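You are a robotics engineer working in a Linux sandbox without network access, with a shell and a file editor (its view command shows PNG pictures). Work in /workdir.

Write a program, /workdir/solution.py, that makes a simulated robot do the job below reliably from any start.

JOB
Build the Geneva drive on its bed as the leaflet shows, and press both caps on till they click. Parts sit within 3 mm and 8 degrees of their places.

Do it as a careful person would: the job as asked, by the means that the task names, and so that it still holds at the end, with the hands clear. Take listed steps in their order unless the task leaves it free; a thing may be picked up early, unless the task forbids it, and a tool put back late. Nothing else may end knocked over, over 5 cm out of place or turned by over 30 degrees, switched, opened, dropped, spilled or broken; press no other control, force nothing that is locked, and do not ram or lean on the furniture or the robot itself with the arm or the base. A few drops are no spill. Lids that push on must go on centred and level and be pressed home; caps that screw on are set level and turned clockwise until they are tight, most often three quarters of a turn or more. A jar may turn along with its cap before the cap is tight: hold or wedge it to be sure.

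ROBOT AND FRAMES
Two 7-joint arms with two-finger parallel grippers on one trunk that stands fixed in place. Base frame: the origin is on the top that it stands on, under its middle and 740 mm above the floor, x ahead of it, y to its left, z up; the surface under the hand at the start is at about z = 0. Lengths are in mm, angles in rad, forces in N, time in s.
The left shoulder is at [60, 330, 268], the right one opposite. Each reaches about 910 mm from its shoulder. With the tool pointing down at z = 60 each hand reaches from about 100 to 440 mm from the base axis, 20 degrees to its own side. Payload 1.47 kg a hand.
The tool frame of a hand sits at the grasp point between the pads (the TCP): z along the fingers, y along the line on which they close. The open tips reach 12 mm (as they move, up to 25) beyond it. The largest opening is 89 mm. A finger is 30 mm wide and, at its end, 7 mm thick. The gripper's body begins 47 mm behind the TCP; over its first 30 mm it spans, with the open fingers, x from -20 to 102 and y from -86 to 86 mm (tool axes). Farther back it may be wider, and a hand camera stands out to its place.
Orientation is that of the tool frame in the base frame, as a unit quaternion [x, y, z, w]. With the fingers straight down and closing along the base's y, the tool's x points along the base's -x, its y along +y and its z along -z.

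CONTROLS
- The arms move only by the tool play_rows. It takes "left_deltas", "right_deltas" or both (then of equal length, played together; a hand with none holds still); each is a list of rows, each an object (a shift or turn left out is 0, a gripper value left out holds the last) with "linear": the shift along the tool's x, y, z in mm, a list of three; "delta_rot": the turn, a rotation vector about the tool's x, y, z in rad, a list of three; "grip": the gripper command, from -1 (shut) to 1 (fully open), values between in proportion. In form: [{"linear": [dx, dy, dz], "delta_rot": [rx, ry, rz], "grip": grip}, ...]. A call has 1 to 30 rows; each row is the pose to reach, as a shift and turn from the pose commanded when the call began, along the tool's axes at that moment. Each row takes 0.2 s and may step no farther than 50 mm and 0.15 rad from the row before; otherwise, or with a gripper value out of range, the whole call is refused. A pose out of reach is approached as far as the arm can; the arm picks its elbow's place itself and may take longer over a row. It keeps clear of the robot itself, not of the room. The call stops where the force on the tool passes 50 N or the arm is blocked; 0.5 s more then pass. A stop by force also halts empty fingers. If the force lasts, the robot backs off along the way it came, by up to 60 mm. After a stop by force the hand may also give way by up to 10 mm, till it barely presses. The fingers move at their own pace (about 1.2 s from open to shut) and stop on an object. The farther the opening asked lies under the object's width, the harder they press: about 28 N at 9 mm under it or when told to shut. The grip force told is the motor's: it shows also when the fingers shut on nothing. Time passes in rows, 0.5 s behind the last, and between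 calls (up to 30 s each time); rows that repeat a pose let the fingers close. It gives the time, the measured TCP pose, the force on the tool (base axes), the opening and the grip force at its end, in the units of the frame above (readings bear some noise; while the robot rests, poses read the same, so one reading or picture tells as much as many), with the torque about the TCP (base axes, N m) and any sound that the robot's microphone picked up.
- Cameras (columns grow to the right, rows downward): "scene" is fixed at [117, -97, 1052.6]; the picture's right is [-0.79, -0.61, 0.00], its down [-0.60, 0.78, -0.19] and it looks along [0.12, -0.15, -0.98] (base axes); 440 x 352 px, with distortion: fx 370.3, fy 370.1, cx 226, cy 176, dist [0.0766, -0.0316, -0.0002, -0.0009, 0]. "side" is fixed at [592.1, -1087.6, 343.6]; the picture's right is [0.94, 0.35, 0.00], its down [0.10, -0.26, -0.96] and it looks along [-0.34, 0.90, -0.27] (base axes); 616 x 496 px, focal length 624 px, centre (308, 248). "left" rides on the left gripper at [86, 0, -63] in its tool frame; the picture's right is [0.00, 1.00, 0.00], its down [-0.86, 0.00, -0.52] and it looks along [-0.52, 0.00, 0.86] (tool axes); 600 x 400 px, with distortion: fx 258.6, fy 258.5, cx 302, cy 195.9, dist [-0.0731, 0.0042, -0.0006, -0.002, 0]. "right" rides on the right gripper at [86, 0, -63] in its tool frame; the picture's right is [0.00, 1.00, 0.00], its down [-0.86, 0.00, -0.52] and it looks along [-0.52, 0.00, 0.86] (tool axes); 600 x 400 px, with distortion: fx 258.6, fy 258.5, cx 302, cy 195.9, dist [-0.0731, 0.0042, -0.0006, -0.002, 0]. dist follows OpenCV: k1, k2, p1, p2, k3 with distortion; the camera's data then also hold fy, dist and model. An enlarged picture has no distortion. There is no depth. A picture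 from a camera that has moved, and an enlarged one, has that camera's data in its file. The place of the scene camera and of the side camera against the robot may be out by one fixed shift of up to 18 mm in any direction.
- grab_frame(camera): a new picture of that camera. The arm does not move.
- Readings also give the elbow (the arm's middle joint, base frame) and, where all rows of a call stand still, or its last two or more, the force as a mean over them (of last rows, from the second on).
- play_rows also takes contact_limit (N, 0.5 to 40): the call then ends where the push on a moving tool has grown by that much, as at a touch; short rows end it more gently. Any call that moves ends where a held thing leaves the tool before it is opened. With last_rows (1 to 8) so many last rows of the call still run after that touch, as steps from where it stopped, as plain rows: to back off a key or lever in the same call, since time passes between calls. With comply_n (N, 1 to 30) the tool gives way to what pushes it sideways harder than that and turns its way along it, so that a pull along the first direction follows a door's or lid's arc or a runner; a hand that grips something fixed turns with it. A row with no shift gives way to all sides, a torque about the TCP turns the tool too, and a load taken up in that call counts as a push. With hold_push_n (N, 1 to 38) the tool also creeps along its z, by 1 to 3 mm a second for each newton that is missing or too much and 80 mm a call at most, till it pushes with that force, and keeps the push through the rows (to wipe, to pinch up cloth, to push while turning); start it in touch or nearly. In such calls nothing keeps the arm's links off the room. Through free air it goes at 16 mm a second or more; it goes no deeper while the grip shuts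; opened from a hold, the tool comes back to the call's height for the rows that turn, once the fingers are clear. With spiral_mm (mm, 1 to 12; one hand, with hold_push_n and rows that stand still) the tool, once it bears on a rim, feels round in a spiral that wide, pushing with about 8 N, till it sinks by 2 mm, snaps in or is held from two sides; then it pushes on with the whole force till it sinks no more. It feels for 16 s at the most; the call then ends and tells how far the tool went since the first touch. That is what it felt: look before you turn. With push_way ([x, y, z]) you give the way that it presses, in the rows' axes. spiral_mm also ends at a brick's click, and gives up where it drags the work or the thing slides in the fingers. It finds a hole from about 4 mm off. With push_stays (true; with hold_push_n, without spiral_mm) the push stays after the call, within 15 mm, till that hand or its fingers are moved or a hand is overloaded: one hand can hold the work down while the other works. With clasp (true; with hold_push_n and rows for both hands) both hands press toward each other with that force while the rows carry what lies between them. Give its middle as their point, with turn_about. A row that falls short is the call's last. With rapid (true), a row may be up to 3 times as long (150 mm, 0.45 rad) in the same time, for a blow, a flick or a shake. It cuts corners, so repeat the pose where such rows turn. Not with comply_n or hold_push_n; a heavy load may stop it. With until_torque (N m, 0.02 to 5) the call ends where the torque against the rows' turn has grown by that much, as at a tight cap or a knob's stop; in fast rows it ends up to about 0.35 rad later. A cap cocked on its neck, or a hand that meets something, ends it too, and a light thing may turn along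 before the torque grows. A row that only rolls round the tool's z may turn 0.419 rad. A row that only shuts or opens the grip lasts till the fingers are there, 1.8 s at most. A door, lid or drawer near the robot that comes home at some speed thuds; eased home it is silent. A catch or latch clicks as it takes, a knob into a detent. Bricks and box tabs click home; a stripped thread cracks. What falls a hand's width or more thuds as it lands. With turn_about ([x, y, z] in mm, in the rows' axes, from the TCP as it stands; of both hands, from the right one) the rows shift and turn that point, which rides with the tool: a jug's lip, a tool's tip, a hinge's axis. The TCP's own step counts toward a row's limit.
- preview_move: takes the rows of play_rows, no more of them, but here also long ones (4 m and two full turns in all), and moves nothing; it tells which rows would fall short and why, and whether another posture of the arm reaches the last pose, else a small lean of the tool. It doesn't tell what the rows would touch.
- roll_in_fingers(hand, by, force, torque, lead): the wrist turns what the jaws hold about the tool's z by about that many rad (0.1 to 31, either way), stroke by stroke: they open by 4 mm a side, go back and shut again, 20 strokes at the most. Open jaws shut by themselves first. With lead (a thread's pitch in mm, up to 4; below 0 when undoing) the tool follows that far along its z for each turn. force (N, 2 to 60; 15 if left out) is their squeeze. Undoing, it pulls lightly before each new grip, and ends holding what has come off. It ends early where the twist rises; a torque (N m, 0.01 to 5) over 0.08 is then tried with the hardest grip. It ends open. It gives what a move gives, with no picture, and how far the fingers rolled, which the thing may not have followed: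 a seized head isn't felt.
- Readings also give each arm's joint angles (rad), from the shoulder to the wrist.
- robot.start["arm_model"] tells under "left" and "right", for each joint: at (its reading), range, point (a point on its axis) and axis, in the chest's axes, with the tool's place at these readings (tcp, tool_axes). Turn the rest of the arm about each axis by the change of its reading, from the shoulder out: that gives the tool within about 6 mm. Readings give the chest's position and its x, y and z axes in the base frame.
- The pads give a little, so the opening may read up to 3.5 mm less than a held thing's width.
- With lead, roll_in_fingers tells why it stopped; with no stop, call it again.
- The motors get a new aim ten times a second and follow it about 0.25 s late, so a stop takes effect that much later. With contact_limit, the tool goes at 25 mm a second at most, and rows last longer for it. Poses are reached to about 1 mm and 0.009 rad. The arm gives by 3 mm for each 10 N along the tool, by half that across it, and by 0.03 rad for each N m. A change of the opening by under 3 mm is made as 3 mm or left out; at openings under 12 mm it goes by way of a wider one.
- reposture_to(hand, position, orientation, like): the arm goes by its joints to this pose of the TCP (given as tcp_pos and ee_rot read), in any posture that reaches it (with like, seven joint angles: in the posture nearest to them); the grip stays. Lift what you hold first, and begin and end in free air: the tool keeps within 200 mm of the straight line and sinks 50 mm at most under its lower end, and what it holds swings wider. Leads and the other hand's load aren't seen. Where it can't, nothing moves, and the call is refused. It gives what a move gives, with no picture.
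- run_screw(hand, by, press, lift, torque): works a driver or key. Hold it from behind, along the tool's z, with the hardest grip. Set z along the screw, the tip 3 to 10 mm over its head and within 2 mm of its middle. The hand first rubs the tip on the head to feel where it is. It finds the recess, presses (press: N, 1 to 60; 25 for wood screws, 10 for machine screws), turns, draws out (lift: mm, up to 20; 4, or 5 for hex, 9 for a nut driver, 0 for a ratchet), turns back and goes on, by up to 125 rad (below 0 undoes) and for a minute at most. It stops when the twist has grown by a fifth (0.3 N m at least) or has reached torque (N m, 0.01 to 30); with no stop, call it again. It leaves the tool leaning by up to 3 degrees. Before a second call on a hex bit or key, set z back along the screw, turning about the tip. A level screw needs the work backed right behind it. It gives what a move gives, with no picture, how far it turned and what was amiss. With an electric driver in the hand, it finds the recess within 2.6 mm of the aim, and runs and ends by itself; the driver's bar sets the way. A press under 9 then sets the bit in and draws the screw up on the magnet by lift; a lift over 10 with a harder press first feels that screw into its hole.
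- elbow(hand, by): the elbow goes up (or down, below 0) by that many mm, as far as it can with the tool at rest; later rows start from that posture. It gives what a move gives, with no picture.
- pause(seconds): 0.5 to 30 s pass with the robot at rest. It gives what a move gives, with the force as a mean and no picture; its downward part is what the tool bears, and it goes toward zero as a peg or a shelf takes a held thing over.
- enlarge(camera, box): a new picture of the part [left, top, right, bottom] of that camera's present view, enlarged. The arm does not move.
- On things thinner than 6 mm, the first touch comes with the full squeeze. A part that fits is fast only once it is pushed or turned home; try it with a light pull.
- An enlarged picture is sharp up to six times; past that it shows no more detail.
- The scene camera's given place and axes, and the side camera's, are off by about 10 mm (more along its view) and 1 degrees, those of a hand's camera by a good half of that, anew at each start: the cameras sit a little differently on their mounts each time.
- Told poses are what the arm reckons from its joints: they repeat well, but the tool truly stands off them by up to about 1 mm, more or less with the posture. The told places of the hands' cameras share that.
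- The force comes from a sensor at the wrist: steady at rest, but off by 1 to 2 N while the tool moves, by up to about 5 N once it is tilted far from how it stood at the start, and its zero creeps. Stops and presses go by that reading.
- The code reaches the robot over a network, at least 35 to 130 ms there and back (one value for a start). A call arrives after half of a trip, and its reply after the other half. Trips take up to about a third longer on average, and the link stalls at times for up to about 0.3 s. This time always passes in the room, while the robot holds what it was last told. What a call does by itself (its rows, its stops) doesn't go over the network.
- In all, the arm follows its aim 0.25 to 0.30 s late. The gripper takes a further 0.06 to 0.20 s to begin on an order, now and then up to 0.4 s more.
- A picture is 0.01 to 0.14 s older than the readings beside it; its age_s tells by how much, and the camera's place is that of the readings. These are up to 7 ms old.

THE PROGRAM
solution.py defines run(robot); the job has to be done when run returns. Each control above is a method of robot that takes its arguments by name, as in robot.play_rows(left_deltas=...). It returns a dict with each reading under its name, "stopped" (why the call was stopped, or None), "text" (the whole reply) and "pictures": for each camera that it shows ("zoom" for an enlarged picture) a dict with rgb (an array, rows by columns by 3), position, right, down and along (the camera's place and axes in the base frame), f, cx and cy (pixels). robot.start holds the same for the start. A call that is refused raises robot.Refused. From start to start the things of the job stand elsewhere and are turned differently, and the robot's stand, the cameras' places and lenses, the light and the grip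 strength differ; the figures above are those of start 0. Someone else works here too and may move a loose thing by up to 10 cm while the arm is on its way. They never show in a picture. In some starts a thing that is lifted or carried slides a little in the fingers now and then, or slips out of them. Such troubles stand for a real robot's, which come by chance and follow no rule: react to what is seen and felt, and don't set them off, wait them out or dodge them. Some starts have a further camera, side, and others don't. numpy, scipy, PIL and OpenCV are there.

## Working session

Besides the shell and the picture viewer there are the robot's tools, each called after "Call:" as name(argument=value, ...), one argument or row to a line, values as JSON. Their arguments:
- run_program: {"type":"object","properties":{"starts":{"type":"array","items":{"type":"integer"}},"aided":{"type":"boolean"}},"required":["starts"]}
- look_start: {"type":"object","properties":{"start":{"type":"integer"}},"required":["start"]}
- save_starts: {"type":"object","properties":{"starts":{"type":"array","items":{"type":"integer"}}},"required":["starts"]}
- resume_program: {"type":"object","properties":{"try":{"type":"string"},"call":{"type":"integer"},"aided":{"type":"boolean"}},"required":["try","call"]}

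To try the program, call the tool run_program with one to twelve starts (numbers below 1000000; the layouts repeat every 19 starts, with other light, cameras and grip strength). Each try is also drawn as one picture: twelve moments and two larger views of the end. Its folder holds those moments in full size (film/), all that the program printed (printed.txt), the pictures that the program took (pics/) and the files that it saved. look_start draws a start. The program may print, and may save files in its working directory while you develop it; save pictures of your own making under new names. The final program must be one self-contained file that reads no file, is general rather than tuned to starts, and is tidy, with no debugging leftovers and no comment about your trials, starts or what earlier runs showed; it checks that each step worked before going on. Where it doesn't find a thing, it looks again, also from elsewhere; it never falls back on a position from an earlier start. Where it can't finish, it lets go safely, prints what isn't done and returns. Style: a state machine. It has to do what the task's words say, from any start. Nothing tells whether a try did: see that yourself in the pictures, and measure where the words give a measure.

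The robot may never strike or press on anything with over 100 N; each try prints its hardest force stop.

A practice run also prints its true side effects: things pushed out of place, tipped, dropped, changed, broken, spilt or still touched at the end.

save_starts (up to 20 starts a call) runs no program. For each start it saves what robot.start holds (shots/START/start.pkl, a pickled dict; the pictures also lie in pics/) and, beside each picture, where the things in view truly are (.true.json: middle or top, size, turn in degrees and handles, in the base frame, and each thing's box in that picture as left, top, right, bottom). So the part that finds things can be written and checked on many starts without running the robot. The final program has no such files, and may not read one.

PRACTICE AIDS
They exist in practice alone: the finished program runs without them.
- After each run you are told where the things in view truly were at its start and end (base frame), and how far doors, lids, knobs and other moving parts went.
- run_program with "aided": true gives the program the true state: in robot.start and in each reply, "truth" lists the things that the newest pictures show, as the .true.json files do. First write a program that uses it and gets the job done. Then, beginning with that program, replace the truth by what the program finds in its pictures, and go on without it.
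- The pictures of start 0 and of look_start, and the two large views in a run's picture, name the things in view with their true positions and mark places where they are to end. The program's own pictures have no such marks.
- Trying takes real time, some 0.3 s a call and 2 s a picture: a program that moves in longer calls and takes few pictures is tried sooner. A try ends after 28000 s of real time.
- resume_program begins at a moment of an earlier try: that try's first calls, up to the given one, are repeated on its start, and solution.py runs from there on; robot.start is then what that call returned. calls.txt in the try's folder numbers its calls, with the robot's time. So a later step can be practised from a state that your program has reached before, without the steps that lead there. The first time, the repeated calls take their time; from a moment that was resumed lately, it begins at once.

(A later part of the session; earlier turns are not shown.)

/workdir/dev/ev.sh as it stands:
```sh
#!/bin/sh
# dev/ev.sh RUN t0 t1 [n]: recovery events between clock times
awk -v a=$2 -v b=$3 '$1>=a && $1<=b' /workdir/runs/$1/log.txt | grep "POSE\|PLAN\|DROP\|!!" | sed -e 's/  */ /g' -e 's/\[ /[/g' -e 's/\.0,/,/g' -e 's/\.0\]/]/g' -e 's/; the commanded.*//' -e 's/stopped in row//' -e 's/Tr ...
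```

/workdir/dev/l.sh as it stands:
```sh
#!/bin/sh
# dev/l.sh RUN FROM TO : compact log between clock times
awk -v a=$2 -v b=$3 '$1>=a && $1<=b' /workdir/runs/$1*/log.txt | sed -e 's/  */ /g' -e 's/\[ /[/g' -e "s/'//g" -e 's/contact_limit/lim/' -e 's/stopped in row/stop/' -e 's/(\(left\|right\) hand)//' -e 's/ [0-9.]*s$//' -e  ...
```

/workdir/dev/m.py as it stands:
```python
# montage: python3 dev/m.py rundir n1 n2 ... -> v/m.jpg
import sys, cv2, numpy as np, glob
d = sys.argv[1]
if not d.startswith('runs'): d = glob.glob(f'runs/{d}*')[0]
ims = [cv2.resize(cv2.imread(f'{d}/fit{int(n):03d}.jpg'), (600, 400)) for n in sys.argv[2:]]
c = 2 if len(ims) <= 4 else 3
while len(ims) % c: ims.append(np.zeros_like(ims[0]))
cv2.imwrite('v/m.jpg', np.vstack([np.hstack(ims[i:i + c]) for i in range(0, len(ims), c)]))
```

```bash
cd /workdir; cat src/00_head.py src/15_parts.py src/17_kinds.py src/26_find.py src/30_arm.py
```

```text
"""Builds the Geneva drive on its bed."""

from collections import Counter
from contextlib import suppress
from dataclasses import dataclass, replace
from enum import Enum
from functools import cache, cached_property
from itertools import groupby, islice, product
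from operator import itemgetter

import cv2
import numpy as np
from numpy.linalg import inv, norm
from scipy.optimize import least_squares
from scipy.spatial.distance import cdist
from scipy.spatial.transform import Rotation

TAU = 2 * np.pi




def star_outline(pitch=70.0, tip=60.6, slot=6.55, root=34.4, lock=25.2):
    """Six slots, with an arc between each two that rests against the crank's lock disc."""
    lock_end = np.arccos((pitch ** 2 + lock ** 2 - tip ** 2) / (2 * pitch * lock))
    end = (tip ** 2 - slot ** 2) ** 0.5
    finger = np.vstack([[(end, -slot)], arc(root, 0, slot, -TAU / 4, -3 * TAU / 4, 0.3), [(end, slot)]])
    sector = np.vstack([arc(pitch, 0, lock, np.pi + lock_end, np.pi - lock_end), finger @ spin((0, 0, TAU / 12))[:2, :2].T])
    return np.vstack([sector @ spin((0, 0, k * TAU / 6))[:2, :2].T for k in range(6)])


def lock_outline(radius=24.5, pitch=70.0, cut=61.5):
    """The lock disc, cut away on the pin's side."""
    at_disc = np.arccos((pitch ** 2 + radius ** 2 - cut ** 2) / (2 * pitch * radius))
    at_cut = np.arcsin(radius * np.sin(at_disc) / cut)
    return np.vstack([arc(0, 0, radius, np.pi + at_disc, 3 * np.pi - at_disc),
                      arc(-pitch, 0, cut, at_cut, -at_cut, 0.05)[1:-1]])


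def collar(height):
    return Shape(Prism(circle(12.9), 0, height, 0.75, circle(6.25), 1.25))


def hex_end(z):
    return Prism(hexagon(20), z, z + 10, 1.25, circle(6.25), 0.4)


CRANK_POST, STAR_POST, SOCKET = -52.8, 17.2, 88.0
BED = Shape(Prism(rectangle(212, 130, corner=10), 3, 14.2),
            Prism(circle(6, CRANK_POST), 15, 76, 1.8), Prism(circle(6, STAR_POST), 15, 76, 1.8),
            Prism(rectangle(24, 24, SOCKET, corner=1.5), 15, 30, 0.8, rectangle(12.6, 12.6, SOCKET), 1.4))
SHORT_COLLAR, TALL_COLLAR = collar(8), collar(17)
CRANK = Shape(Prism(circle(44), 0, 8, 0.8), Prism(lock_outline(), 8, 19, 0.8), Prism(circle(3, -35), 8, 20, 1.0),
              Prism(circle(12), 18.9, 33, 0.6), hex_end(33))
ROLLER = Shape(Prism(circle(5.9), 0, 10, 0.5, circle(3.2), 0.8))
STAR = Shape(Prism(star_outline(), 0, 8, 0.5), Prism(circle(14), 8, 24, 0.6), hex_end(24))
HANDLE = Shape(Prism(np.vstack([arc(0, 0, 16, -1.76, 1.76), arc(-32, 0, 10, 1.76, TAU - 1.76)]), 0, 10, 0.8,
                     hexagon(20.6), 1.25), Prism(circle(7, -32), 10, 40, 2.5, under=(0,)))
DIAL = Shape(Prism(circle(25), 0, 10, 0.8, hexagon(20.6), 1.25))
POINTER = Shape(Prism(rectangle(11.9, 11.9), 0, 46),
                Prism([(6, 6), (-6, 6), (-43, 1), (-43, -1), (-6, -6), (6, -6)], 46, 51, 0.5))
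BLOCK = Shape(Prism(rectangle(90, 50, -20), 0, 22, 1.0))
CAP = Shape(Prism(circle(9.9), 0, 15, 2.0, under=(0.6, circle(6.1), 1.4)))
LEAFLET = Shape(Prism(rectangle(420, 305, 0, 152.5), -3, 0))
LEAFLET_LEAN = frame((0, 0, 0), spin((TAU / 6, 0, 0)))


@dataclass(frozen=True)
class Grip:
    """Where the jaws may close on a part, in its own frame."""

    width: float
    low: float
    high: float
    yaws: tuple = tuple(np.arange(24) * TAU / 24)
    x: float = 0.0

    @property
    def middle(self):
        return np.array([self.x, 0, (self.low + self.high) / 2])


def pinch(low, high, x=0.0):
    """A grip on a part's lower and upper faces."""
    return Grip(high - low, low, high, (0, np.pi), x)


@dataclass(frozen=True, eq=False)
class Kind:
    """A kind of part: how it looks from above, where it belongs on the bed, and how it is held."""

    name: str
    shape: Shape
    spot: tuple             # radii of a patch that it covers and of one that covers it
    period: float = 0.0     # the least turn that leaves it looking the same; 0 if it is round
    grips: tuple = ()
    tint: tuple = ()        # its redness, yellowness and brightness against the bench's wood
    hue: str = "any"        # narrows the search for it in a wide picture
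    sides: tuple = ()       # the ways, in its own frame, that may point down when it has fallen over
    pinches: tuple = ()     # further grips for when it has
    reversible: bool = False
    steady: float = 0.6     # from how steep a lean it falls back on its foot
    rest: float = 0.0       # the height of its foot before it is fitted

    def turns(self, step):
        return np.arange(0, self.period, step) if self.period else np.zeros(1)

    @property
    def flips(self):
        """Its frame as it is and, if either end may be up, turned over."""
        return [np.eye(4), frame(2 * self.shape.middle, spin((np.pi, 0, 0)))][:1 + self.reversible]


WOOD, SHADE, GREEN = (0, 0, 0), (0.03, 0.05, -0.4), (-0.45, -0.27, -0.32)
COPPER, PALE, BLACK = (0.24, 0.14, -0.4), (-0.28, -0.39, 0.55), (-0.12, -0.2, -1.1)
GOLD, YELLOW, RED = (0.03, 0.59, -0.1), (-0.08, 0.7, 0.2), (0.8, -0.15, -0.46)
FOOT, RIM, TOP = (0, 0, -1), (1, 0, 0), (0, 0, 1)

BED_KIND = Kind("bed", BED, (60, 122), TAU)
STAR_KIND = Kind("star wheel", STAR, (32, 61), TAU / 6, (Grip(28, 8, 24),), GOLD)
CRANK_KIND = Kind("crank wheel", CRANK, (38, 46), TAU, (Grip(24, 19, 33),), PALE)
DIAL_KIND = Kind("dial", DIAL, (24, 27), TAU / 6, (Grip(50, 0, 10),), PALE)
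HANDLE_KIND = Kind("handle", HANDLE, (15, 34), TAU, (Grip(32, 0, 10, (0, np.pi)), Grip(14, 16, 38, x=-32)), RED,
                   sides=((-0.19, 0.98, 0.11), (-0.19, -0.98, 0.11), (0.57, 0, 0.82)), pinches=(pinch(0, 10), pinch(0, 40, -32)))
POINTER_KIND = Kind("pointer", POINTER, (12, 30), TAU, (Grip(12, 33, 51, (0, np.pi)), Grip(12, 18, 46, (TAU / 4, -TAU / 4))),
                    YELLOW, "yellow", ((0, 1, 0), (0, -1, 0), (-46, 0, -37), RIM, TOP), (pinch(46, 51, -25), pinch(0, 51)),
                    steady=0.02, rest=8)
TALL_KIND = Kind("tall collar", TALL_COLLAR, (12, 17), 0, (Grip(26, 1, 17),), COPPER, "any", (RIM,), (pinch(0, 17),), reversible=True)
SHORT_KIND = Kind("short collar", SHORT_COLLAR, (12, 15), 0, (Grip(26, 0, 8),), COPPER, "any", (RIM,), (pinch(0, 8),), reversible=True)
CAP_KIND = Kind("cap", CAP, (9, 13), 0, (Grip(20, 1, 13),), BLACK, "black", (RIM, TOP), (pinch(0, 15),))
ROLLER_KIND = Kind("roller", ROLLER, (5, 8), 0, (Grip(12, 1, 10),), BLACK, "black", (RIM,), (pinch(0, 10),), reversible=True)
BLOCK_KIND = Kind("pointer block", BLOCK, (25, 52), TAU)
LEAFLET_KIND = Kind("leaflet", LEAFLET, (0, 0), TAU)
LOOKALIKES = {CAP_KIND, TALL_KIND, SHORT_KIND, ROLLER_KIND}
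SEARCH_ORDER = ({BED_KIND}, {STAR_KIND}, {CRANK_KIND}, {DIAL_KIND}, {HANDLE_KIND}, {POINTER_KIND}, LOOKALIKES)


class Chart:
    """A picture laid flat on the bench, telling where the bench's wood is covered by something else."""

    CELL, CORNER, SIZE = 2.0, np.array([-250.0, -850.0]), (700, 800)
    GRAIN = np.array([0.14, 0.22, 0.38])    # how much the wood's own tint varies

    def __init__(self, view, blockers):
        self.view = view
        tone = cv2.GaussianBlur(np.log(view.rgb.astype(np.float32) + 6), (0, 0), 1.2)
        tint = np.dstack([tone[..., 0] - tone[..., 1], tone[..., 1] - tone[..., 2], tone.mean(2)])
        self.seen = (view.rgb.max(2) > 0).astype(np.uint8)
        for ball in blockers[(blockers[:, :3] - view.eye) @ view.pose[:3, 2] > blockers[:, 3]]:
            cv2.circle(self.seen, tuple(view.project(ball[:3]).astype(int).tolist()), int(ball[3] * view.scale(ball[:3])), 0, -1)
        warm = (tint[..., 0] > 0.2) & (tint[..., 1] > 0.2)
        wood = warm & (norm(tint[..., :2] - np.median(tint[warm, :2], axis=0), axis=2) < 0.15) if warm.any() else warm
        self.wood = wood
        small = cv2.resize(np.dstack([tint, np.ones_like(wood)]) * wood[..., None], None, fx=0.125, fy=0.125, interpolation=cv2.INTER_AREA)
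        small = cv2.GaussianBlur(small, (0, 0), 5) + 0.02 * small.mean((0, 1)) + 1e-9
        self.tint = tint - cv2.resize(small[..., :3] / small[..., 3:], tint.shape[1::-1])
        self.odd = np.clip(norm(self.tint / self.GRAIN, axis=2) - 0.7, 0, 1).astype(np.float32)
        self.hues = {"any": self.odd, "black": self.odd * (self.tint[..., :2].sum(2) < -0.1),
                     "yellow": self.odd * (self.tint[..., 1] - self.tint[..., 0] > 0.2)}

    def likeness(self, tint):
        """Where the picture has a tint rather than that of the wood or the bed."""
        own, *grounds = (norm((self.tint - other) / self.GRAIN, axis=2) for other in (tint, WOOD, SHADE, GREEN))
        return np.float32(own < np.min(grounds, axis=0).clip(0, 3))

    def flatten(self, image, z):
        """The image over the chart's cells, at a height."""
        cells = np.array([(0, 0), (1, 0), (0, 1), (1, 1)], np.float32) * self.view.size.min() / 8 + self.view.size / 2
        places = (self.view.on_plane(cells, z)[:, :2] - self.CORNER) / self.CELL
        warp = cv2.getPerspectiveTransform(cells.astype(np.float32), places.astype(np.float32))
        image = cv2.GaussianBlur(image.astype(np.float32), (0, 0), 0.8)
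        ahead = (np.dstack([self.cells(), np.full(self.SIZE[::-1], z)]) - self.view.eye) @ self.view.pose[:3, 2] > 0
        return cv2.warpPerspective(image, warp, self.SIZE) * ahead

    def cells(self):
        return np.dstack(np.meshgrid(*map(np.arange, self.SIZE))) * self.CELL + self.CORNER

    def cover(self, shape, pose):
        """Takes what a thing covers out of the search."""
        if ((apply(pose, shape.corners) - self.view.eye) @ self.view.pose[:3, 2]).max() < 1:
            return
        outline = cv2.convexHull(self.view.project(apply(pose, shape.corners)).clip(-1e4, 1e4).astype(np.int32))
        cv2.fillConvexPoly(self.seen, outline, 0)
        cv2.polylines(self.seen, [outline], True, 0, 7)

    def cover_beyond(self):
        """Takes what lies beyond the bench's edge out of the search."""
        wood = cv2.findNonZero(cv2.erode(np.uint8(self.wood), np.ones((9, 9))))
        if wood is not None:
            self.seen &= cv2.fillConvexPoly(np.zeros_like(self.seen), cv2.convexHull(wood), 1)

    def spots(self, kind, marked, count):
        """Where the marked pixels make a patch of a part's size, as (strength, place), best first."""
        (inner, outer), z = kind.spot, kind.rest + 0.8 * kind.shape.middle[2]
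        seen, odd = self.flatten(self.seen, z), self.flatten(marked * self.seen, z)
        reach = int(outer / self.CELL) + 5
        distance = np.hypot(*np.mgrid[-reach:reach + 1, -reach:reach + 1]) * self.CELL
        disc, ring = (distance <= inner) * 1.0, ((distance > outer + 2) & (distance <= outer + 10)) * 1.0
        stand = cv2.filter2D(odd, -1, disc / disc.sum()) - 1.5 * cv2.filter2D(odd + 0.3 * (1 - seen), -1, ring / ring.sum())
        for _ in range(count):
            _, best, _, at = cv2.minMaxLoc(stand)
            if best < 0.08:
                return
            yield best, np.r_[np.array(at) * self.CELL + self.CORNER, z]
            cv2.circle(stand, at, reach, 0, -1)

    def sample(self, image, points, outside=0.0):
        pixels = self.view.project(points)
        u, v = np.moveaxis(np.clip(pixels, 0, self.view.size - 1).astype(int), -1, 0)
        return np.where(self.view.shows(pixels) & (self.seen[v, u] > 0), image[v, u], outside)

    def is_bare(self, shape, pose):
        """Whether the picture shows plain wood where a thing is thought to be."""
        return self.sample(self.odd, apply(pose, shape.cloud), outside=1.0).mean() < 0.25

    def leaflet(self):
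        """The best fit of a board of paper that stands on the wood, as (score, pose of its lower edge)."""
        paper = cv2.GaussianBlur(np.where((self.tint[..., 0] < -0.15) & (self.tint[..., 2] > -0.1), 1.0, self.odd - 1), (0, 0), 3)
        face = apply(LEAFLET_LEAN, [(x, y, 0) for x in np.linspace(-198, 198, 7) for y in (12, 100, 200, 290)])
        beside = np.vstack([apply(LEAFLET_LEAN, [(x, y, 0) for x in (-226, 226) for y in (10, 50, 90, 130)]),
                            [(x, -16, 0) for x in np.linspace(-190, 190, 8)]])
        places, yaws = self.cells()[::10, ::10].reshape(-1, 2), np.arange(0, TAU, 0.1)
        places = places[self.sample(paper, np.c_[places, np.zeros(len(places))], -1) > -0.9]
        for _ in range(2):
            scores = [self.sample(paper, apply(flat(yaw=yaw), face) + np.c_[places, 0 * places[:, 0]][:, None]).mean(1)
                      - self.sample(paper, apply(flat(yaw=yaw), beside) + np.c_[places, 0 * places[:, 0]][:, None]).mean(1)
                      for yaw in yaws]
            k, n = np.unravel_index(np.argmax(scores), np.shape(scores))
            best = scores[k][n], flat(*places[n], 0, yaws[k])
            places, yaws = places[n] + np.mgrid[-20:21:4, -20:21:4].reshape(2, -1).T, yaws[k] + np.arange(-0.1, 0.11, 0.02)
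        return best

    def outline_match(self, kind, pose):
        """How well a part's outline agrees with what stands out from the wood, 1 at best."""
        mask = np.zeros(self.seen.shape, np.uint8)
        for prism in kind.shape.prisms:
            rings = [self.view.project(apply(pose, np.c_[prism.outline, np.full(len(prism.outline), z)])) for z in (prism.z0, prism.z1)]
            for polygon in rings + list(np.stack(rings + [np.roll(ring, 1, 0) for ring in rings[::-1]], 1)):
                cv2.fillPoly(mask, [np.round(polygon * 4).clip(-1e5, 1e5).astype(np.int32)], 1, shift=2)
        away = cv2.distanceTransform(1 - mask, cv2.DIST_L2, 3) / self.view.scale(pose[:3, 3])
        inside, around, odd = mask > 0, (away > 2.5) & (away < 8), self.hues[kind.hue]
        return (odd * self.seen)[inside].sum() / max(inside.sum(), 1) - odd[around].sum() / max(around.sum(), 1)

    def candidates(self, kind):
        """Likely poses of a kind of part, as (score, pose), best first."""
        found = []
        for _, place in self.spots(kind, self.hues[kind.hue], 4 if kind.period else 10):
            poses = [flat(*place[:2], kind.rest, yaw) @ flat(*-kind.shape.middle[:2]) for yaw in kind.turns(0.07)]
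            edges, pose = sweep(self.view, kind.shape, poses, min(3 + kind.spot[1] - kind.spot[0], 25))[0]
            found.append(((2 * edges + self.outline_match(kind, pose)) / 3, pose))
        return sorted(found, key=lambda item: -item[0])


# ------------------------------------------------------------------ the robot's body

WIDEST = 89.0
STOWED = np.array([-2.85, 0, 1.28, 1.2, 0, np.pi - 1.2, 0])    # hand out at the side, shoulder housing turned away
MAST = np.array([(0, 0, 25, 55), (0, 0, 70, 45), (45, 0, 100, 35), (0, 0, 100, 35), (-50, 0, 105, 35)]
                + [(-0.2 * (z - 100), 0, z, 25) for z in range(130, 900, 30)], float)


def tip_reach(opening):
    """How far the fingertips stand beyond the tool's centre; they swing back as the jaws open."""
    return (55 ** 2 - (opening / 2 - 9) ** 2) ** 0.5 - 29.8


def blocks(boxes):
    return Shape(*(Prism(rectangle(x1 - x0, y1 - y0, (x0 + x1) / 2, (y0 + y1) / 2), z0, z1) for x0, x1, y0, y1, z0, z1 in boxes))


@cache
def fingers_shape(opening):
    """The two fingers with their links, in the tool's frame."""
    tip, half = tip_reach(opening), opening / 2
    links = ((15, half, half + 7, tip - 42, tip), (10, half + 5, half + 14, tip - 50, tip - 8),
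             (14, half + 2, half + 24, tip - 60, tip - 35), (12, half, max(half + 42, 60), -70, tip - 52))
    return blocks((-width, width, *sorted((side * inner, side * outer)), z0, z1)
                  for side in (-1, 1) for width, inner, outer, z0, z1 in links)


@cache
def hand_shape(opening):
    """The whole gripper with its camera."""
    body = blocks([(-20, 20, -60, 60, -77, -47), (-38, 38, -62, 62, -175, -77), (-62, -30, -20, 20, -120, -70),
                   (68, 106, -16, 16, -100, -47), (30, 72, -8, 8, -125, -70)])
    return Shape(*body.prisms, *fingers_shape(opening).prisms)


def gap_to_boxes(shape, pose, balls):
    """The least distance between a shape's bounding boxes and some balls (x, y, z, radius)."""
    balls = balls[norm(balls[:, :3] - apply(pose, shape.middle), axis=1) < shape.radius + balls[:, 3] + 30]
    points = (balls[:, None, :3] - pose[:3, 3]) @ pose[:3, :3]
    beyond = np.abs(points - shape.boxes[0]) - shape.boxes[1]
    distance = norm(np.maximum(beyond, 0), axis=2) + np.minimum(beyond.max(2), 0)
    return (distance - balls[:, 3:]).min(initial=30.0)


def gap_between(first, second):
    return (cdist(first[:, :3], second[:, :3]) - first[:, 3:] - second[:, 3]).min(initial=1e3)


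class Linkage:
    """One arm's joints."""

    def __init__(self, model, chest):
        self.at = np.array(model["at"])
        self.low, self.high = np.array(model["range"]).T
        self.points, self.axes = np.array(model["point"]) + chest, unit(np.array(model["axis"]))
        self.tool = frame(np.array(model["tcp"]) + chest, Rotation.from_matrix(np.array(model["tool_axes"]).T).as_matrix())
        self.shoulder = self.points[0]
        self.sense = np.sign(self.forward(np.zeros(7))[2].sum(1))
        self.column = np.array([(*self.shoulder[:2], z, 63 if z < 30 else 55) for z in range(0, 280, 30)])

    def forward(self, joints):
        pose, points, axes = np.eye(4), np.empty((7, 3)), np.empty((7, 3))
        for k, (point, axis) in enumerate(zip(self.points, self.axes)):
            points[k], axes[k] = pose[:3, :3] @ point + pose[:3, 3], pose[:3, :3] @ axis
            turn = spin(axis * (joints[k] - self.at[k]))
            pose = pose @ frame(point - turn @ point, turn)
        return pose @ self.tool, points, axes

    def solve(self, pose, joints, upright=False):
        """Joints near the given ones that reach the pose, with the elbow on top if upright; else None."""
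        joints = np.array(joints, float)
        for _ in range(25):
            tool, points, axes = self.forward(joints)
            error = np.r_[(pose[:3, 3] - tool[:3, 3]) / 300, cv2.Rodrigues(pose[:3, :3] @ tool[:3, :3].T)[0][:, 0]]
            jacobian = np.r_[np.cross(axes, tool[:3, 3] - points).T / 300, axes.T]
            if upright:
                error, jacobian = np.r_[error, -joints[2]], np.r_[jacobian, np.eye(7)[2:3]]
            if np.abs(error).max() < 1e-3:
                return joints if ((joints > self.low + 0.06) & (joints < self.high - 0.06)).all() else None
            step = jacobian.T @ np.linalg.solve(jacobian @ jacobian.T + 1e-4 * np.eye(len(error)), error)
            joints += step * min(1.0, 0.5 / np.abs(step).max())
        return None

    def polar(self, pose):
        """A tool pose as bearing and distance from the shoulder, height, yaw against the bearing, and lean."""
        east, north, _ = pose[:3, 3] - self.shoulder
        bearing = np.arctan2(north, east)
        yaw = np.arctan2(pose[0, 1], -pose[1, 1])
        return np.r_[bearing, np.hypot(east, north), pose[2, 3], wrap(yaw - bearing), rotvec(pointing_down(yaw).T @ pose[:3, :3])]

    def from_polar(self, polar):
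        bearing, distance, z, yaw = polar[:4]
        position = self.shoulder + distance * np.array([np.cos(bearing), np.sin(bearing), 0])
        return frame((*position[:2], z), pointing_down(yaw + bearing) @ spin(polar[4:]))

    def posture(self, pose):
        """The joints for a pose with the elbow on top and the wrist not turned over, or None."""
        east, north, _ = apply(pose, (0, 0, -270)) - self.shoulder
        bearing, distance = np.arctan2(north, east), min(np.hypot(east, north), 690)
        seed = np.array([bearing, (distance - 400) / 260, 0, 1.9 - (distance - 450) / 270, 0, 1.0, -self.polar(pose)[3]])
        joints = self.solve(pose, seed * self.sense, upright=True)
        return joints if joints is not None and abs(joints[4]) < 1.9 and joints[5] * self.sense[5] > 0.1 else None

    def balls(self, joints):
        """Balls that cover the links from the shoulder to the wrist."""
        tool, points, axes = self.forward(joints)
        shoulder, elbow, wrist = points[1], points[3], points[5]
        _, housing, upper, hinge, fore, across, _ = axes * self.sense[0]    # the arms are mirror images
        bow = -across
        runs = [(shoulder + 70 * housing, shoulder + 110 * upper + 70 * housing, 52),
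                (shoulder + 130 * upper + 35 * housing, shoulder + 190 * upper, 52), (shoulder + 190 * upper, elbow, 52),
                (elbow - 55 * hinge, wrist - 260 * fore - 30 * hinge, 48), (wrist - 260 * fore, wrist - 170 * fore, 48),
                (wrist - 170 * fore + 40 * bow, wrist - 60 * fore + 85 * bow, 38), (wrist + 70 * bow, wrist, 46),
                (wrist, apply(tool, (0, 0, -265)), 46), (apply(tool, (0, 0, -275)), apply(tool, (0, 0, -165)), 44)]
        return np.vstack([np.c_[np.linspace(a, b, 4), np.full(4, radius)] for a, b, radius in runs])
```

```bash
cd /workdir; dev/l.sh 028_start45 1826 1856 230; dev/ev.sh 028_start45 1070 1860 30; ls runs/028_start45 | grep -v "^fit\|^stock\|^exam\|^wide" | head -30
```

```text
1826.0 #1231 play l 7 [-86.5 22.4 42.4] p [346.8 455.7 141.9] F [-0.6 -0.7 0.2] o 88.8 q [-0.8 -0.5 -0.2 3. 1.5 0.9] 
1826.0 #1232 POSE239 cap 0.58 at [531.9 418.8 24.1] tilt 83 true [([489.0, -119.0, 74.0], 0), ([749.0, 144.0, 10.0], 90)]
1826.0 #1232 CHOOSE cap 
1826.0 #1232 PLAN None
1826.0 #1232 PLAN None
1826.0 #1232 !! Trouble there is no way to take it
1826.0 #1232 RECOVER cap 
1834.8 #1233 paus l 0 {seconds: 1.5} p [346.6 456.4 142.2] F [-0.8 -0.6 0.2] o 88.8 q [-0.8 -0.5 -0.2 3. 1.5 0.9] 
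1834.8 #1233 RELOCATE cap 
1838.0 #1235 play l 12 [242.7 -12.1 91.4] p [536.4 418.2 316.8] F [-0.7 -0.4 -0.4] o 88.8 q [-1.4 -0.6 1. 2.2 0.7 1. ] 
1839.3 #1236 elbo l 0 {by: 200} p [535.6 418.6 316.5] F [-0.7 -0.1 -0.4] o 88.8 q [-1. -0.4 0.7 2.2 0.4 0.8] {left hand out of reach, approached as far as the arm can: row 1} 
1839.3 #1240 stock240 
1839.3 #1240 LEADS240 cap last [532. 419.] 0.48[646. 554.] 0.44[492. -26.] 0.41[406. 558.] 0.36[502. -50.] 0.34[728. 680.] 0.34[434. 34.] 0.88[646. 554.] 0.74[406. 558.] 0.63[728. 680.] 0.61[630. 168.] 0.60[278. 730.] 0.55[690. 19
1839.3 #1240 CHOOSE cap 
1839.3 #1240 EXAMINE cap 
1839.3 #1240 !! Trouble it is not where it was
1839.3 #1240 RECOVER cap 
1842.7 #1241 paus l 0 {seconds: 1.5} p [535.6 418.4 316.5] F [-0.7 -0.1 -0.2] o 88.8 q [-1. -0.4 0.7 2.2 0.4 0.8] 
1842.7 #1241 RELOCATE cap 
1844.0 #1243 play l 3 [-0.3 -0.2 0.1] p [535.7 418.3 316.5] F [-0.8 -0.1 0. ] o 88.8 q [-1. -0.4 0.7 2.2 0.3 0.9] 
1844.0 #1247 stock241 
1844.0 #1247 LEADS241 cap last [532. 419.] 0.47[646. 554.] 0.46[492. -26.] 0.42[406. 560.] 0.36[726. 680.] 0.35[668. 168.] 0.34[502. -52.] 0.86[646. 554.] 0.76[406. 560.] 0.66[726. 680.] 0.64[668. 168.] 0.59[282. 728.] 0.55[712. 7
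1844.0 #1247 CHOOSE cap 
1844.0 #1247 EXAMINE cap 
1847.6 #1249 play l 8 [-120.8 -160.9 16. ] p [401.5 556.7 254.6] F [-0.7 -0.3 -0.2] o 88.8 
1849.0 #1250 repo l 0 p [401.4 556.5 254.2] F [-0.8 -0.3 -0.4] o 88.8 
1851.6 #1253 play l 9 [3.3 -19.8 1.5] p [393.8 575.2 255.5] F [0.7 -0.3 1.4] o 88.8 
1853.4 #1254 play l 8 [-6.7 -5.6 116.1] p [395.1 585.2 277.8] F [-1.6 0.7 -5.1] o 88.8 stop 6 : the force on the tool passed its limit at 69 N (the readings are from after the stop) {stops so far: 1, the hardest at 69 N} 
1853.4 #1254 !! Trouble stop 6 : the force on the tool passed its limit at 69 N (the readings are from after the stop); the commanded pose is now the measured one
1853.4 #1254 RECOVER cap 
1855.4 #1255 paus l 0 {seconds: 1.5} p [400.9 584.7 287.2] F [-0.8 -0.3 -0.5] o 88.8 {stops so far: 1, the hardest at 69 N} 
1855.4 #1255 RELOCATE cap 
1076 #692 DROP cap 0.00 0.29 [595 -88 126.9]
1105 #720 POSE164 cap 0.21 at [487 -161 30.6] tilt 92 true [([489, -119, 74], 0), ([749, 144, 10], 90)]
1146 #749 POSE169 cap 0.25 at [481 -8 45.3] tilt 67 true [([489, -119, 74], 0), ([749, 144, 10], 90)]
1223 #807 POSE176 cap 0.63 at [746 144 10.5] tilt 95 true [([489, -119, 74], 0), ([749, 144, 10], 90)]
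1223 #807 PLAN None
1223 #807 PLAN None
1296 #861 POSE183 cap 0.60 at [400 227 51.7] tilt 101 true [([489, -119, 74], 0), ([749, 144, 10], 90)]
1296 #861 PLAN  52 end tilt 52 part 101
1375 #905 POSE188 cap 0.48 at [395 195 33.5] tilt 130 true [([489, -119, 74], 0), ([749, 144, 10], 90)]
1416 #934 POSE193 cap 0.47 at [416. 176 74.8] tilt 93 true [([489, -119, 74], 0), ([749, 144, 10], 90)]
1458 #965 POSE197 cap 0.86 at [489 282 88.1] tilt 85 true [([489, -119, 74], 0), ([749, 144, 10], 90)]
1458 #965 PLAN None
1458 #965 PLAN None
1498 #995 POSE202 cap 0.63 at [566 183 46.4] tilt 107 true [([489, -119, 74], 0), ([749, 144, 10], 90)]
1498 #995 PLAN None
1498 #995 PLAN None
1542 #1025 POSE207 cap 0.50 at [669 185 39.5] tilt 116 true [([489, -119, 74], 0), ([749, 144, 10], 90)]
1577 #1051 POSE212 cap 0.47 at [667 179 46.5] tilt 165 true [([489, -119, 74], 0), ([749, 144, 10], 90)]
1615 #1079 POSE217 cap 0.55 at [667 185 39.1] tilt 133 true [([489, -119, 74], 0), ([749, 144, 10], 90)]
1677 #1123 POSE223 cap 0.48 at [423. 241. 49.3] tilt 114 true [([489, -119, 74], 0), ([749, 144, 10], 90)]
1721 #1153 POSE227 cap 0.64 at [505 430 55.7] tilt 87 true [([489, -119, 74], 0), ([749, 144, 10], 90)]
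1763 #1186 POSE231 cap 0.82 at [489 287 61.4] tilt 86 true [([489, -119, 74], 0), ([749, 144, 10], 90)]
1763 #1186 PLAN None
1763 #1186 PLAN None
1798 #1215 POSE236 cap 0.50 at [401 189 45.6] tilt 82 true [([489, -119, 74], 0), ([749, 144, 10], 90)]
1826 #1232 POSE239 cap 0.58 at [531 418 24.1] tilt 83 true [([489, -119, 74], 0), ([749, 144, 10], 90)]
1826 #1232 PLAN None
1826 #1232 PLAN None
1853 #1254 !!  6 (left hand): the force on the tool passed its limit at 69 N (the readings are from after the stop)
calls.txt
film
film.png
log.txt
pics
plan0345.pkl
plan0382.pkl
plan0422.pkl
plan0461.pkl
plan0490.pkl
plan0534.pkl
plan0807.pkl
plan0861.pkl
plan0965.pkl
plan0995.pkl
plan1186.pkl
plan1232.pkl
printed.txt
solution.py
```

```bash
cd /workdir; grep -n "fell short" runs/028_start40/log.txt | head -2; T=$(grep "fell short" runs/028_start40/log.txt | head -1 | awk '{print $1}'); dev/l.sh 028_start40 $(echo "$T - 14" | bc) $(echo "$T + 1" | bc) 230; echo; dev/ev.sh 028_start42 0 3000 14
```

```text
400: 576.4 #447 !! Trouble the arm fell short
432: 633.3 #488 !! Trouble the arm fell short

 155 #113 DROP tall collar 0.00 0.15 [577 -131. 106.6]
 176 #134 POSE30 tall collar 0.74 at [627 -185 8.5] tilt 0 true [([629, -184, 9], 180)]
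 331 #238 DROP roller 0.92 0.39 [298. 40 112.7]
 359 #265 POSE60 roller 0.48 at [406 35 36.2] tilt 89 true [([-65, 113, 6], 90)]
 425 #313 POSE65 roller 0.74 at [-66 113 6.1] tilt 88 true [([-65, 113, 6], 90)]
 425 #313 PLAN  8 end tilt 63 part 151
 474 #338 !! there is no clear way
 515 #370 POSE72 roller 0.78 at [102. -127. 5.] tilt 0 true [([98, -129, 8], 151)]
 679 #503 DROP pointer 0.17 0.61 [370 165 153.5]
 700 #524 POSE119 pointer 0.36 at [341 315 5.1] tilt 85 true [([341, 305, 6], 90)]
 831 #623 POSE131 pointer 0.19 at [370. -11 33.1] tilt 127 true [([341, 305, 6], 90)]
 884 #652 POSE136 pointer 0.47 at [460 17 65.6] tilt 149 true [([341, 305, 6], 90)]
1087 #798 POSE152 pointer 0.67 at [341 303 6.1] tilt 89 true [([341, 305, 6], 90)]
1087 #798 PLAN Nonebash: bc: command not found
bash: bc: command not found
```

```bash
cd /workdir; dev/ev.sh 028_start49 0 3000 40; echo; dev/ev.sh 028_start51 0 3000 40
```

```text
 154 #109 DROP tall collar 0.01 0.73 [710 36 106.3]
 174 #129 POSE29 tall collar 0.75 at [731 52 17.1] tilt 89 true [([732, 53, 13], 90)]
 174 #129 PLAN  8 end tilt 63 part 18
 200 #140 !!  7 (left hand): the held thing left the tool
 227 #162 POSE35 tall collar 0.73 at [728 32 16.1] tilt 90 true [([729, 33, 13], 90)]
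 227 #162 PLAN  18 end tilt 63 part 10
 297 #206 POSE42 tall collar 0.79 at [351 -173 8.5] tilt 0 true [([352, -173, 9], 180)]
 404 #277 !!  7 (left hand): the held thing left the tool
 426 #298 POSE66 roller 0.80 at [217 -130 5. ] tilt 0 true [([218, -130, 5], 0)]
 494 #340 !!  9 (left hand): the held thing left the tool
 515 #360 POSE83 star wheel 0.85 at [710 15 17. ] tilt 0 true [([711, 16, 17], 0)]
 629 #435 DROP dial 0.83 0.21 [569 16 132.7]
 707 #504 POSE113 dial 0.34 at [584 605 21.3] tilt 45 true [([569, 17, 58], 35)]
 842 #599 POSE123 dial 0.27 at [31 370 22.6] tilt 51 true [([569, 17, 58], 35)]
1256 #908 POSE155 dial 0.27 at [522 663 23.2] tilt 54 true [([569, 17, 58], 35)]
1444 #1048 !! it is nowhere to be seen
1500 #1080 POSE173 dial 0.66 at [569 16 58.4] tilt 35 true [([569, 17, 58], 35)]
1566 #1125 DROP pointer 0.53 0.26 [493 97 152.9]
1596 #1153 POSE191 pointer 0.67 at [509 17 10.5] tilt 91 true [([510, 17, 11], 90)]
1596 #1153 PLAN  52 end tilt 52 part 91
1676 #1193 POSE198 pointer 0.67 at [321 -53 6.3] tilt 91 true [([322, -53, 6], 90)]
1676 #1193 PLAN  29 end tilt 63 part 0
1756 #1234 POSE205 pointer 0.70 at [362 -118 25.5] tilt 0 true [([362, -119, 26], 0)]
1834 #1277 POSE216 cap 0.84 at [735 -155 7.5] tilt 0 true [([736, -155, 8], 0), ([474, -16, 8], 0)]
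1958 #1354 DROP cap 0.00 0.17 [472 -17 125.5]
1976 #1373 POSE234 cap 0.77 at [504 20 7.5] tilt 0 true [([583, -16, 74], 0), ([505, 21, 8], 0)]

 261 #195 DROP star wheel 0.57 0.03 [396. -266 124.7]
 281 #215 POSE58 star wheel 0.78 at [466 -256 26.3] tilt 9 true [([467, -257, 26], 9)]
 356 #257 DROP handle 0.43 0.80 [174 -110 118. ]
 382 #280 POSE72 handle 0.73 at [200 -140 20. ] tilt 0 true [([201, -141, 20], 0)]
 559 #399 DROP cap 0.76 0.74 [317 -173 135.6]
 581 #419 POSE111 cap 0.34 at [363 -205 37.5] tilt 119 true [([314, -187, 49], 92), ([459, -448, 8], 0)]
 631 #456 POSE117 cap 0.27 at [239 -161. 27.3] tilt 26 true [([314, -187, 49], 92), ([459, -448, 8], 0)]
1029 #823 POSE157 cap 0.17 at [-122 -16 10. ] tilt 91 true [([314, -187, 49], 92), ([459, -448, 8], 0)]
1188 #953 POSE172 cap 0.21 at [-158 -306 12.3] tilt 61 true [([314, -187, 49], 92), ([459, -448, 8], 0)]
1407 #1138 POSE191 cap 0.45 at [-24. -317 28.2] tilt 79 true [([314, -187, 49], 92), ([459, -448, 8], 0)]
1627 #1309 POSE209 cap 0.29 at [110 -586 12.2] tilt 62 true [([314, -187, 49], 92), ([459, -448, 8], 0)]
1809 #1463 POSE227 cap 0.34 at [42 -823 82.7] tilt 92 true [([314, -187, 49], 92), ([459, -448, 8], 0)]
2118 #1694 POSE250 cap 0.81 at [313 -187 49.4] tilt 92 true [([314, -187, 49], 92), ([459, -448, 8], 0)]
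2118 #1694 PLAN  2 end tilt 32 part 61
2173 #1732 POSE257 cap 0.75 at [246. -77 7.5] tilt 180 true [([247, -78, 8], 180), ([459, -448, 8], 0)]
2173 #1732 PLAN  7 end tilt 63 part 110
2237 #1772 POSE264 cap 0.76 at [63 130 10.1] tilt 92 true [([64, 131, 10], 90), ([459, -448, 8], 0)]
2237 #1772 PLAN  4 end tilt 63 part 29
2295 #1811 POSE271 cap 0.83 at [83 164 7.5] tilt 0 true [([84, 165, 8], 0), ([459, -448, 8], 0)]
2375 #1861 DROP cap 0.70 0.52 [377 -282 134.4]
2429 #1913 POSE287 cap 0.73 at [200. -455 9.9] tilt 90 true [([279, -192, 74], 0), ([200, -456, 10], 90)]
2429 #1913 PLAN  12 end tilt 63 part 27
2500 #1957 POSE294 cap 0.80 at [103 124 7.5] tilt 0 true [([279, -192, 74], 0), ([104, 125, 8], 0)]
```

```bash
cd /workdir; dev/l.sh 028_start40 560 580 250; echo; dev/l.sh 028_start42 679 702 250 | grep -v play; grep -n "cloud" src/10_shapes.py; python3 dev/m.py 028_start42 117 118 119 150 151 152
```

```text
 561.6 #439 play r 10 [164.3 276.3 -116.3] p [83.6 -109.8 319.1] F [-1.8 0.1 1. ] o 88.9 q [0.1 1.3 2.8 2.6 -0.9 2.3] 
 563.0 #440 elbo r 0 {by: 200} p [83.6 -109.8 319.2] F [-1.6 0.2 0.8] o 88.9 q [-0.6 1.1 3. 2.7 -0.8 1.8] {right hand out of reach, approached as far as the arm can: row 1} 
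 565.6 #441 play r 10 [155.1 222.4 24.3] p [313.6 -236.4 394.5] F [-0.5 -0.2 0.6] o 88.9 q [-1. 1.3 2.7 2.3 -1. 2.2] 
 567.5 #442 elbo r 0 {by: 200} p [312.9 -235.7 393.6] F [-0.4 -0.1 0.8] o 88.9 q [-2.2 1. 3. 2.4 -0.5 1.5] {right hand out of reach, approached as far as the arm can: row 1} 
 570.1 #443 play r 10 [116.1 291.9 -14.3] p [336. -543.9 455.2] F [0.4 -0.3 1. ] o 88.9 q [-2.4 0.8 2.5 1.9 -0.7 1.8] 
 571.4 #444 elbo r 0 {by: 200} p [336.4 -543.2 455. ] F [0.2 -0.3 1. ] o 88.9 q [-2.9 0.6 2.7 1.9 -0.4 1.6] {right hand out of reach, approached as far as the arm can: row 1} 
 573.8 #445 play r 9 [15.2 344.5 -54.2] p [59.2 -749.2 511.3] F [0.8 0. 1.3] o 88.9 q [-2.7 0.6 2. 1.1 -0.7 2.2] 
 575.0 #446 elbo r 0 {by: 200} p [59.9 -748.7 510.9] F [0.8 0.1 1. ] o 88.9 q [-3. 0.3 1.8 1.2 -0.3 2. ] {right hand out of reach, approached as far as the arm can: row 1} 
 576.4 #447 repo r 0 p [60. -749.6 510.5] F [0.3 -0.4 1.1] o 88.9 q [-2.7 0. 1.1 1.2 0. 1.9] 
 576.4 #447 !! Trouble the arm fell short
 576.4 #447 RECOVER roller 
 576.4 #447 SURVEY roller 
 576.4 #456 stock78 
 576.4 #456 CHOOSE roller 
 576.4 #456 EXAMINE roller 
 579.8 #457 repo r 0 p [59.9 -749.6 510.3] F [0.2 -0.5 0.9] o 88.9 q [-2.7 0. 1.1 1.2 -0. 1.9] 

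 679.5 #503 DROP pointer 0.17 0.61 [370.8 165.5 153.5]
 679.5 #503 !! Trouble dropped for a test
 679.5 #503 RECOVER pointer 
 681.6 #504 paus l 0 {seconds: 1.5} p [394.9 152.6 180.7] F [0.2 0.3 0. ] o 26.0 
 681.6 #504 RELOCATE pointer 
 684.2 #510 stock116 
 684.2 #510 LEADS116 pointer last [371. 165.] 0.38[322. 288.] 0.69[322. 288.] true [([341.0, 305.0, 6.0], 90)]
 684.2 #510 CHOOSE pointer 
 684.2 #510 EXAMINE pointer 
 691.2 #516 elbo l 0 {by: 200} p [313. 276.5 214.7] F [0.3 0.2 0. ] o 88.8 {left hand out of reach, approached as far as the arm can: row 1} 
 695.4 #520 elbo l 0 {by: 200} p [314.1 265.5 213.9] F [0.4 -0.1 -0.2] o 88.8 {left hand out of reach, approached as far as the arm can: row 1} 
 699.2 #522 elbo l 0 {by: 200} p [315.1 256.3 154. ] F [0. -0.2 0.2] o 88.8 {left hand out of reach, approached as far as the arm can: row 1} 
 700.3 #523 repo l 0 p [315.3 256.2 153.8] F [0. -0.2 0.2] o 88.8 
 700.3 #524 POSE119 pointer 0.36 at [341.5 315.2 5.1] tilt 85 true [([341.0, 305.0, 6.0], 90)]
 700.3 #524 !! Trouble it is not where it was
 700.3 #524 RECOVER pointer 
174:    def cloud(self):
```

View /workdir/v/m.jpg

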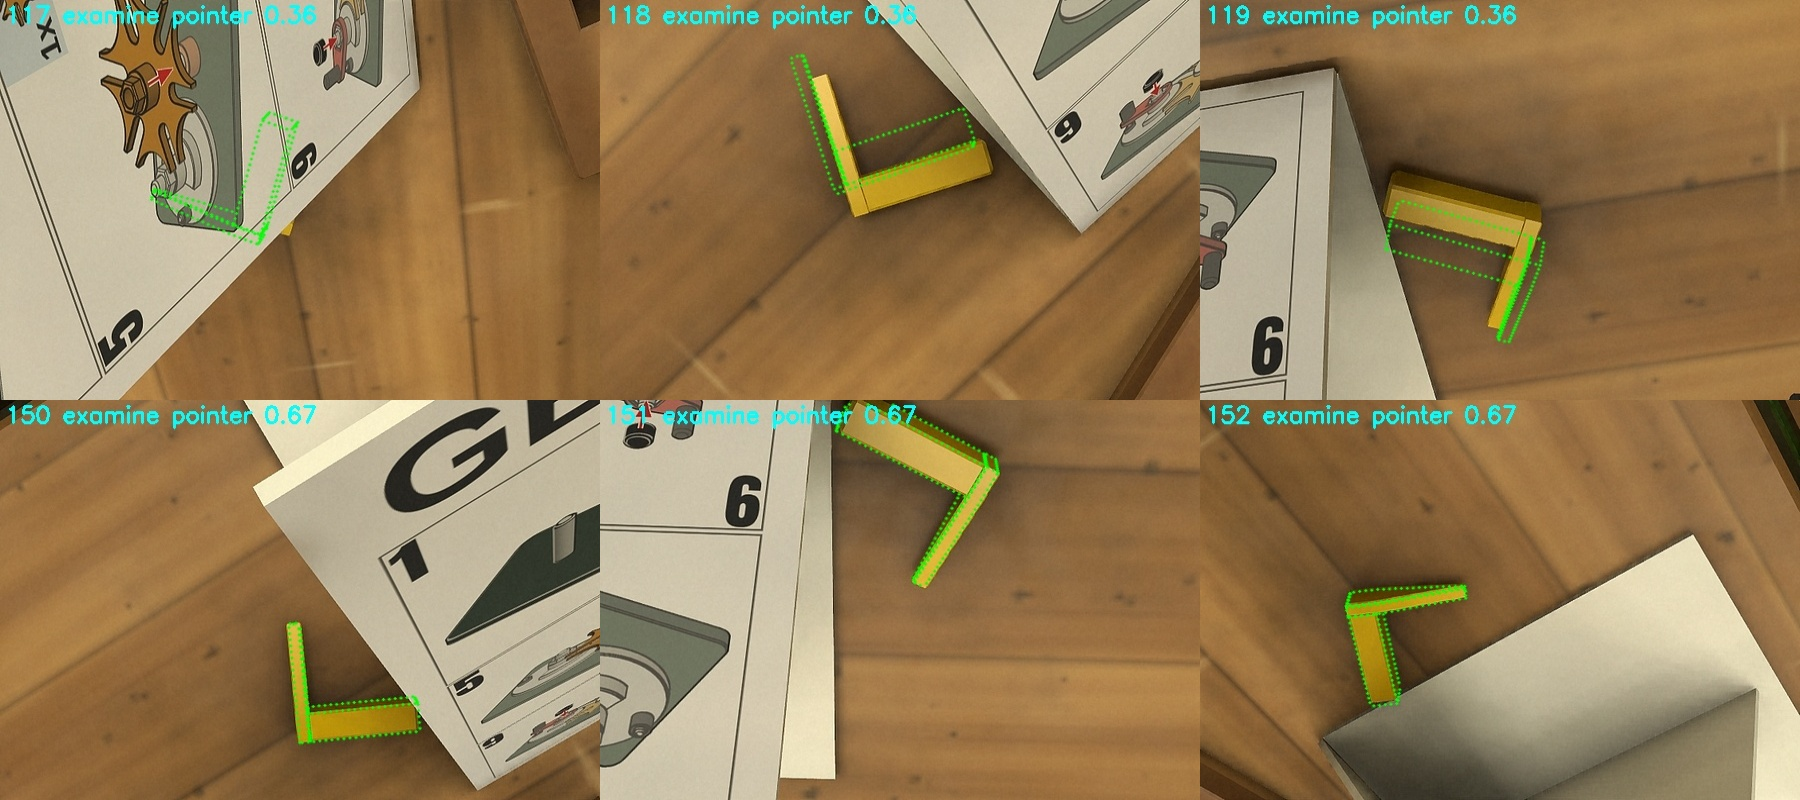

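```bash
cd /workdir; dev/l.sh 028_start40 535 561 200 | sed 's/{right hand out.*//'; sed -n 165,206p src/10_shapes.py; cat dev/ed.py
```

```text
 535.5 #421 elbo r 0 {by: 200} p [251.5 -136.4 351.9] F [-1.2 -0.1 0.7] o 88.9 
 538.4 #422 play r 11 [-365.6 -218.4 -66.2] p [-148.2 -25.8 230.8] F [-0.8 0.2 1.2] o 88.9 q [1.6 -0.9 0.9 2.8 -0.1 0.5] 
 539.9 #423 elbo r 0 {by: 200} p [-148. -25.6 231. ] F [-1.3 0.2 1.1] o 88.9 q [2.1 -0.6 0.3 2.8 -0.8 0.7] 
 541.0 #424 repo r 0 p [-148. -25.1 231.6] F [-1.5 0.2 1.3] o 88.9 q [2.4 -0.6 0.1 2.7 -1. 0.8] 
 543.8 #427 play r 9 [84. 100.9 -131.2] p [-56.1 -80.7 383.4] F [1.4 -0.5 1.5] o 88.9 q [2.7 -1.9 -0.6 2.9 -0.8 1. ] 
 546.1 #428 elbo r 0 {by: 200} p [-56.3 -80.2 382.9] F [0.9 -0.6 1.5] o 88.9 q [1.3 -1.4 0. 2.9 1. 1.2] 
 548.4 #429 play r 8 [-170.4 82.3 88.3] p [6. -26.6 190.7] F [1.2 -0.9 1.4] o 88.9 q [1.5 -0.8 -0.4 3. 1.2 0.9] 
 549.4 #430 elbo r 0 {by: 200} p [6.4 -26.2 191. ] F [1.2 -0.4 1.4] o 88.9 q [1.4 -0.7 -0.3 3. 1.2 0.9] 
 549.4 #432 PREV (row 16: the arm would meet the robots body; short by 30.0 mm and 0.07 rad; another posture of the arm reaches the last pose)
 552.1 #434 play r 9 [182.4 -79.7 -82.7] p [-48.8 -84.1 391.4] F [-0.4 -0.2 1.3] o 88.9 q [1.1 -1.8 0.3 2.8 1. 1.3] 
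 553.7 #435 elbo r 0 {by: 200} p [-48.4 -84. 391.7] F [-0.2 -0.1 1.3] o 88.9 
 556.1 #436 play r 9 [-148.9 -74.1 262.2] p [-166.7 13.1 120.9] F [-1.9 0.4 1.1] o 88.9 q [0.9 -1.1 1.6 2.6 0.6 0.6] 
 558.3 #437 elbo r 0 {by: 200} p [-166.9 13. 121.1] F [-1.7 0.4 0.9] o 88.9 q [0.8 -0.1 1.6 2.5 -1. 0.8] 
    def __init__(self, *prisms):
        self.prisms = prisms
        self.corners = np.vstack([np.c_[p.outline, np.full(len(p.outline), z)] for p in prisms for z in (p.z0, p.z1)])
        self.middle = (self.corners.min(0) + self.corners.max(0)) / 2
        self.radius = norm(self.corners - self.middle, axis=1).max()
        low, high = np.array([(p.low + (1, 1, 0), p.high - (1, 1, 0)) for p in prisms]).transpose(1, 0, 2)
        self.boxes = (low + high) / 2, (high - low) / 2

    @cached_property
    def cloud(self):
        """Points all over the surface, for keeping clear of it."""
        gap = max(3.0, self.radius / 16)
        points = []
        for prism in self.prisms:
            rim = np.vstack([np.linspace(a, b, int(norm(b - a) / gap) + 2)[:-1]
                             for a, b in zip(prism.outline, np.roll(prism.outline, -1, 0))])
            levels = np.linspace(prism.z0, prism.z1, int((prism.z1 - prism.z0) / 10) + 2)
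            points += [np.c_[rim, np.full(len(rim), z)] for z in levels] + [prism.top_points(1.5 * gap)]
        return np.vstack(points)

    def lowest(self, pose):
        return apply(pose, self.corners)[:, 2].min()

    def standing(self, rotation):
        """Its pose when it is turned so and touches the bench, with its middle over the origin."""
        x, y, _ = rotation @ self.middle
        return frame((-x, -y, -(self.corners @ rotation[2]).min()), rotation)

    def hides(self, points, eye):
        return np.any([p.hides(points, eye) for p in self.prisms], axis=0)

    def edge_points(self, eye, spacing):
        """Evenly spaced points on the edges seen from the eye, with the edges' directions."""
        ends = np.concatenate([p.edges(eye) for p in self.prisms])
        spans = ends[:, 1] - ends[:, 0]
        lengths = norm(spans, axis=1)
        run = np.cumsum(lengths)
        at = np.arange(spacing / 2, run[-1], spacing)
        index = np.searchsorted(run, at)
        points = ends[index, 1] - spans[index] * ((run[index] - at) / lengths[index])[:, None]
        seen = ~self.hides(points, eye)
        return points[seen], unit(spans[index])[seen]
def sub(f,a,b):
    s=open('/workdir/'+f).read(); assert s.count(a)==1,(f,s.count(a),a); open('/workdir/'+f,'w').write(s.replace(a,b))
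```

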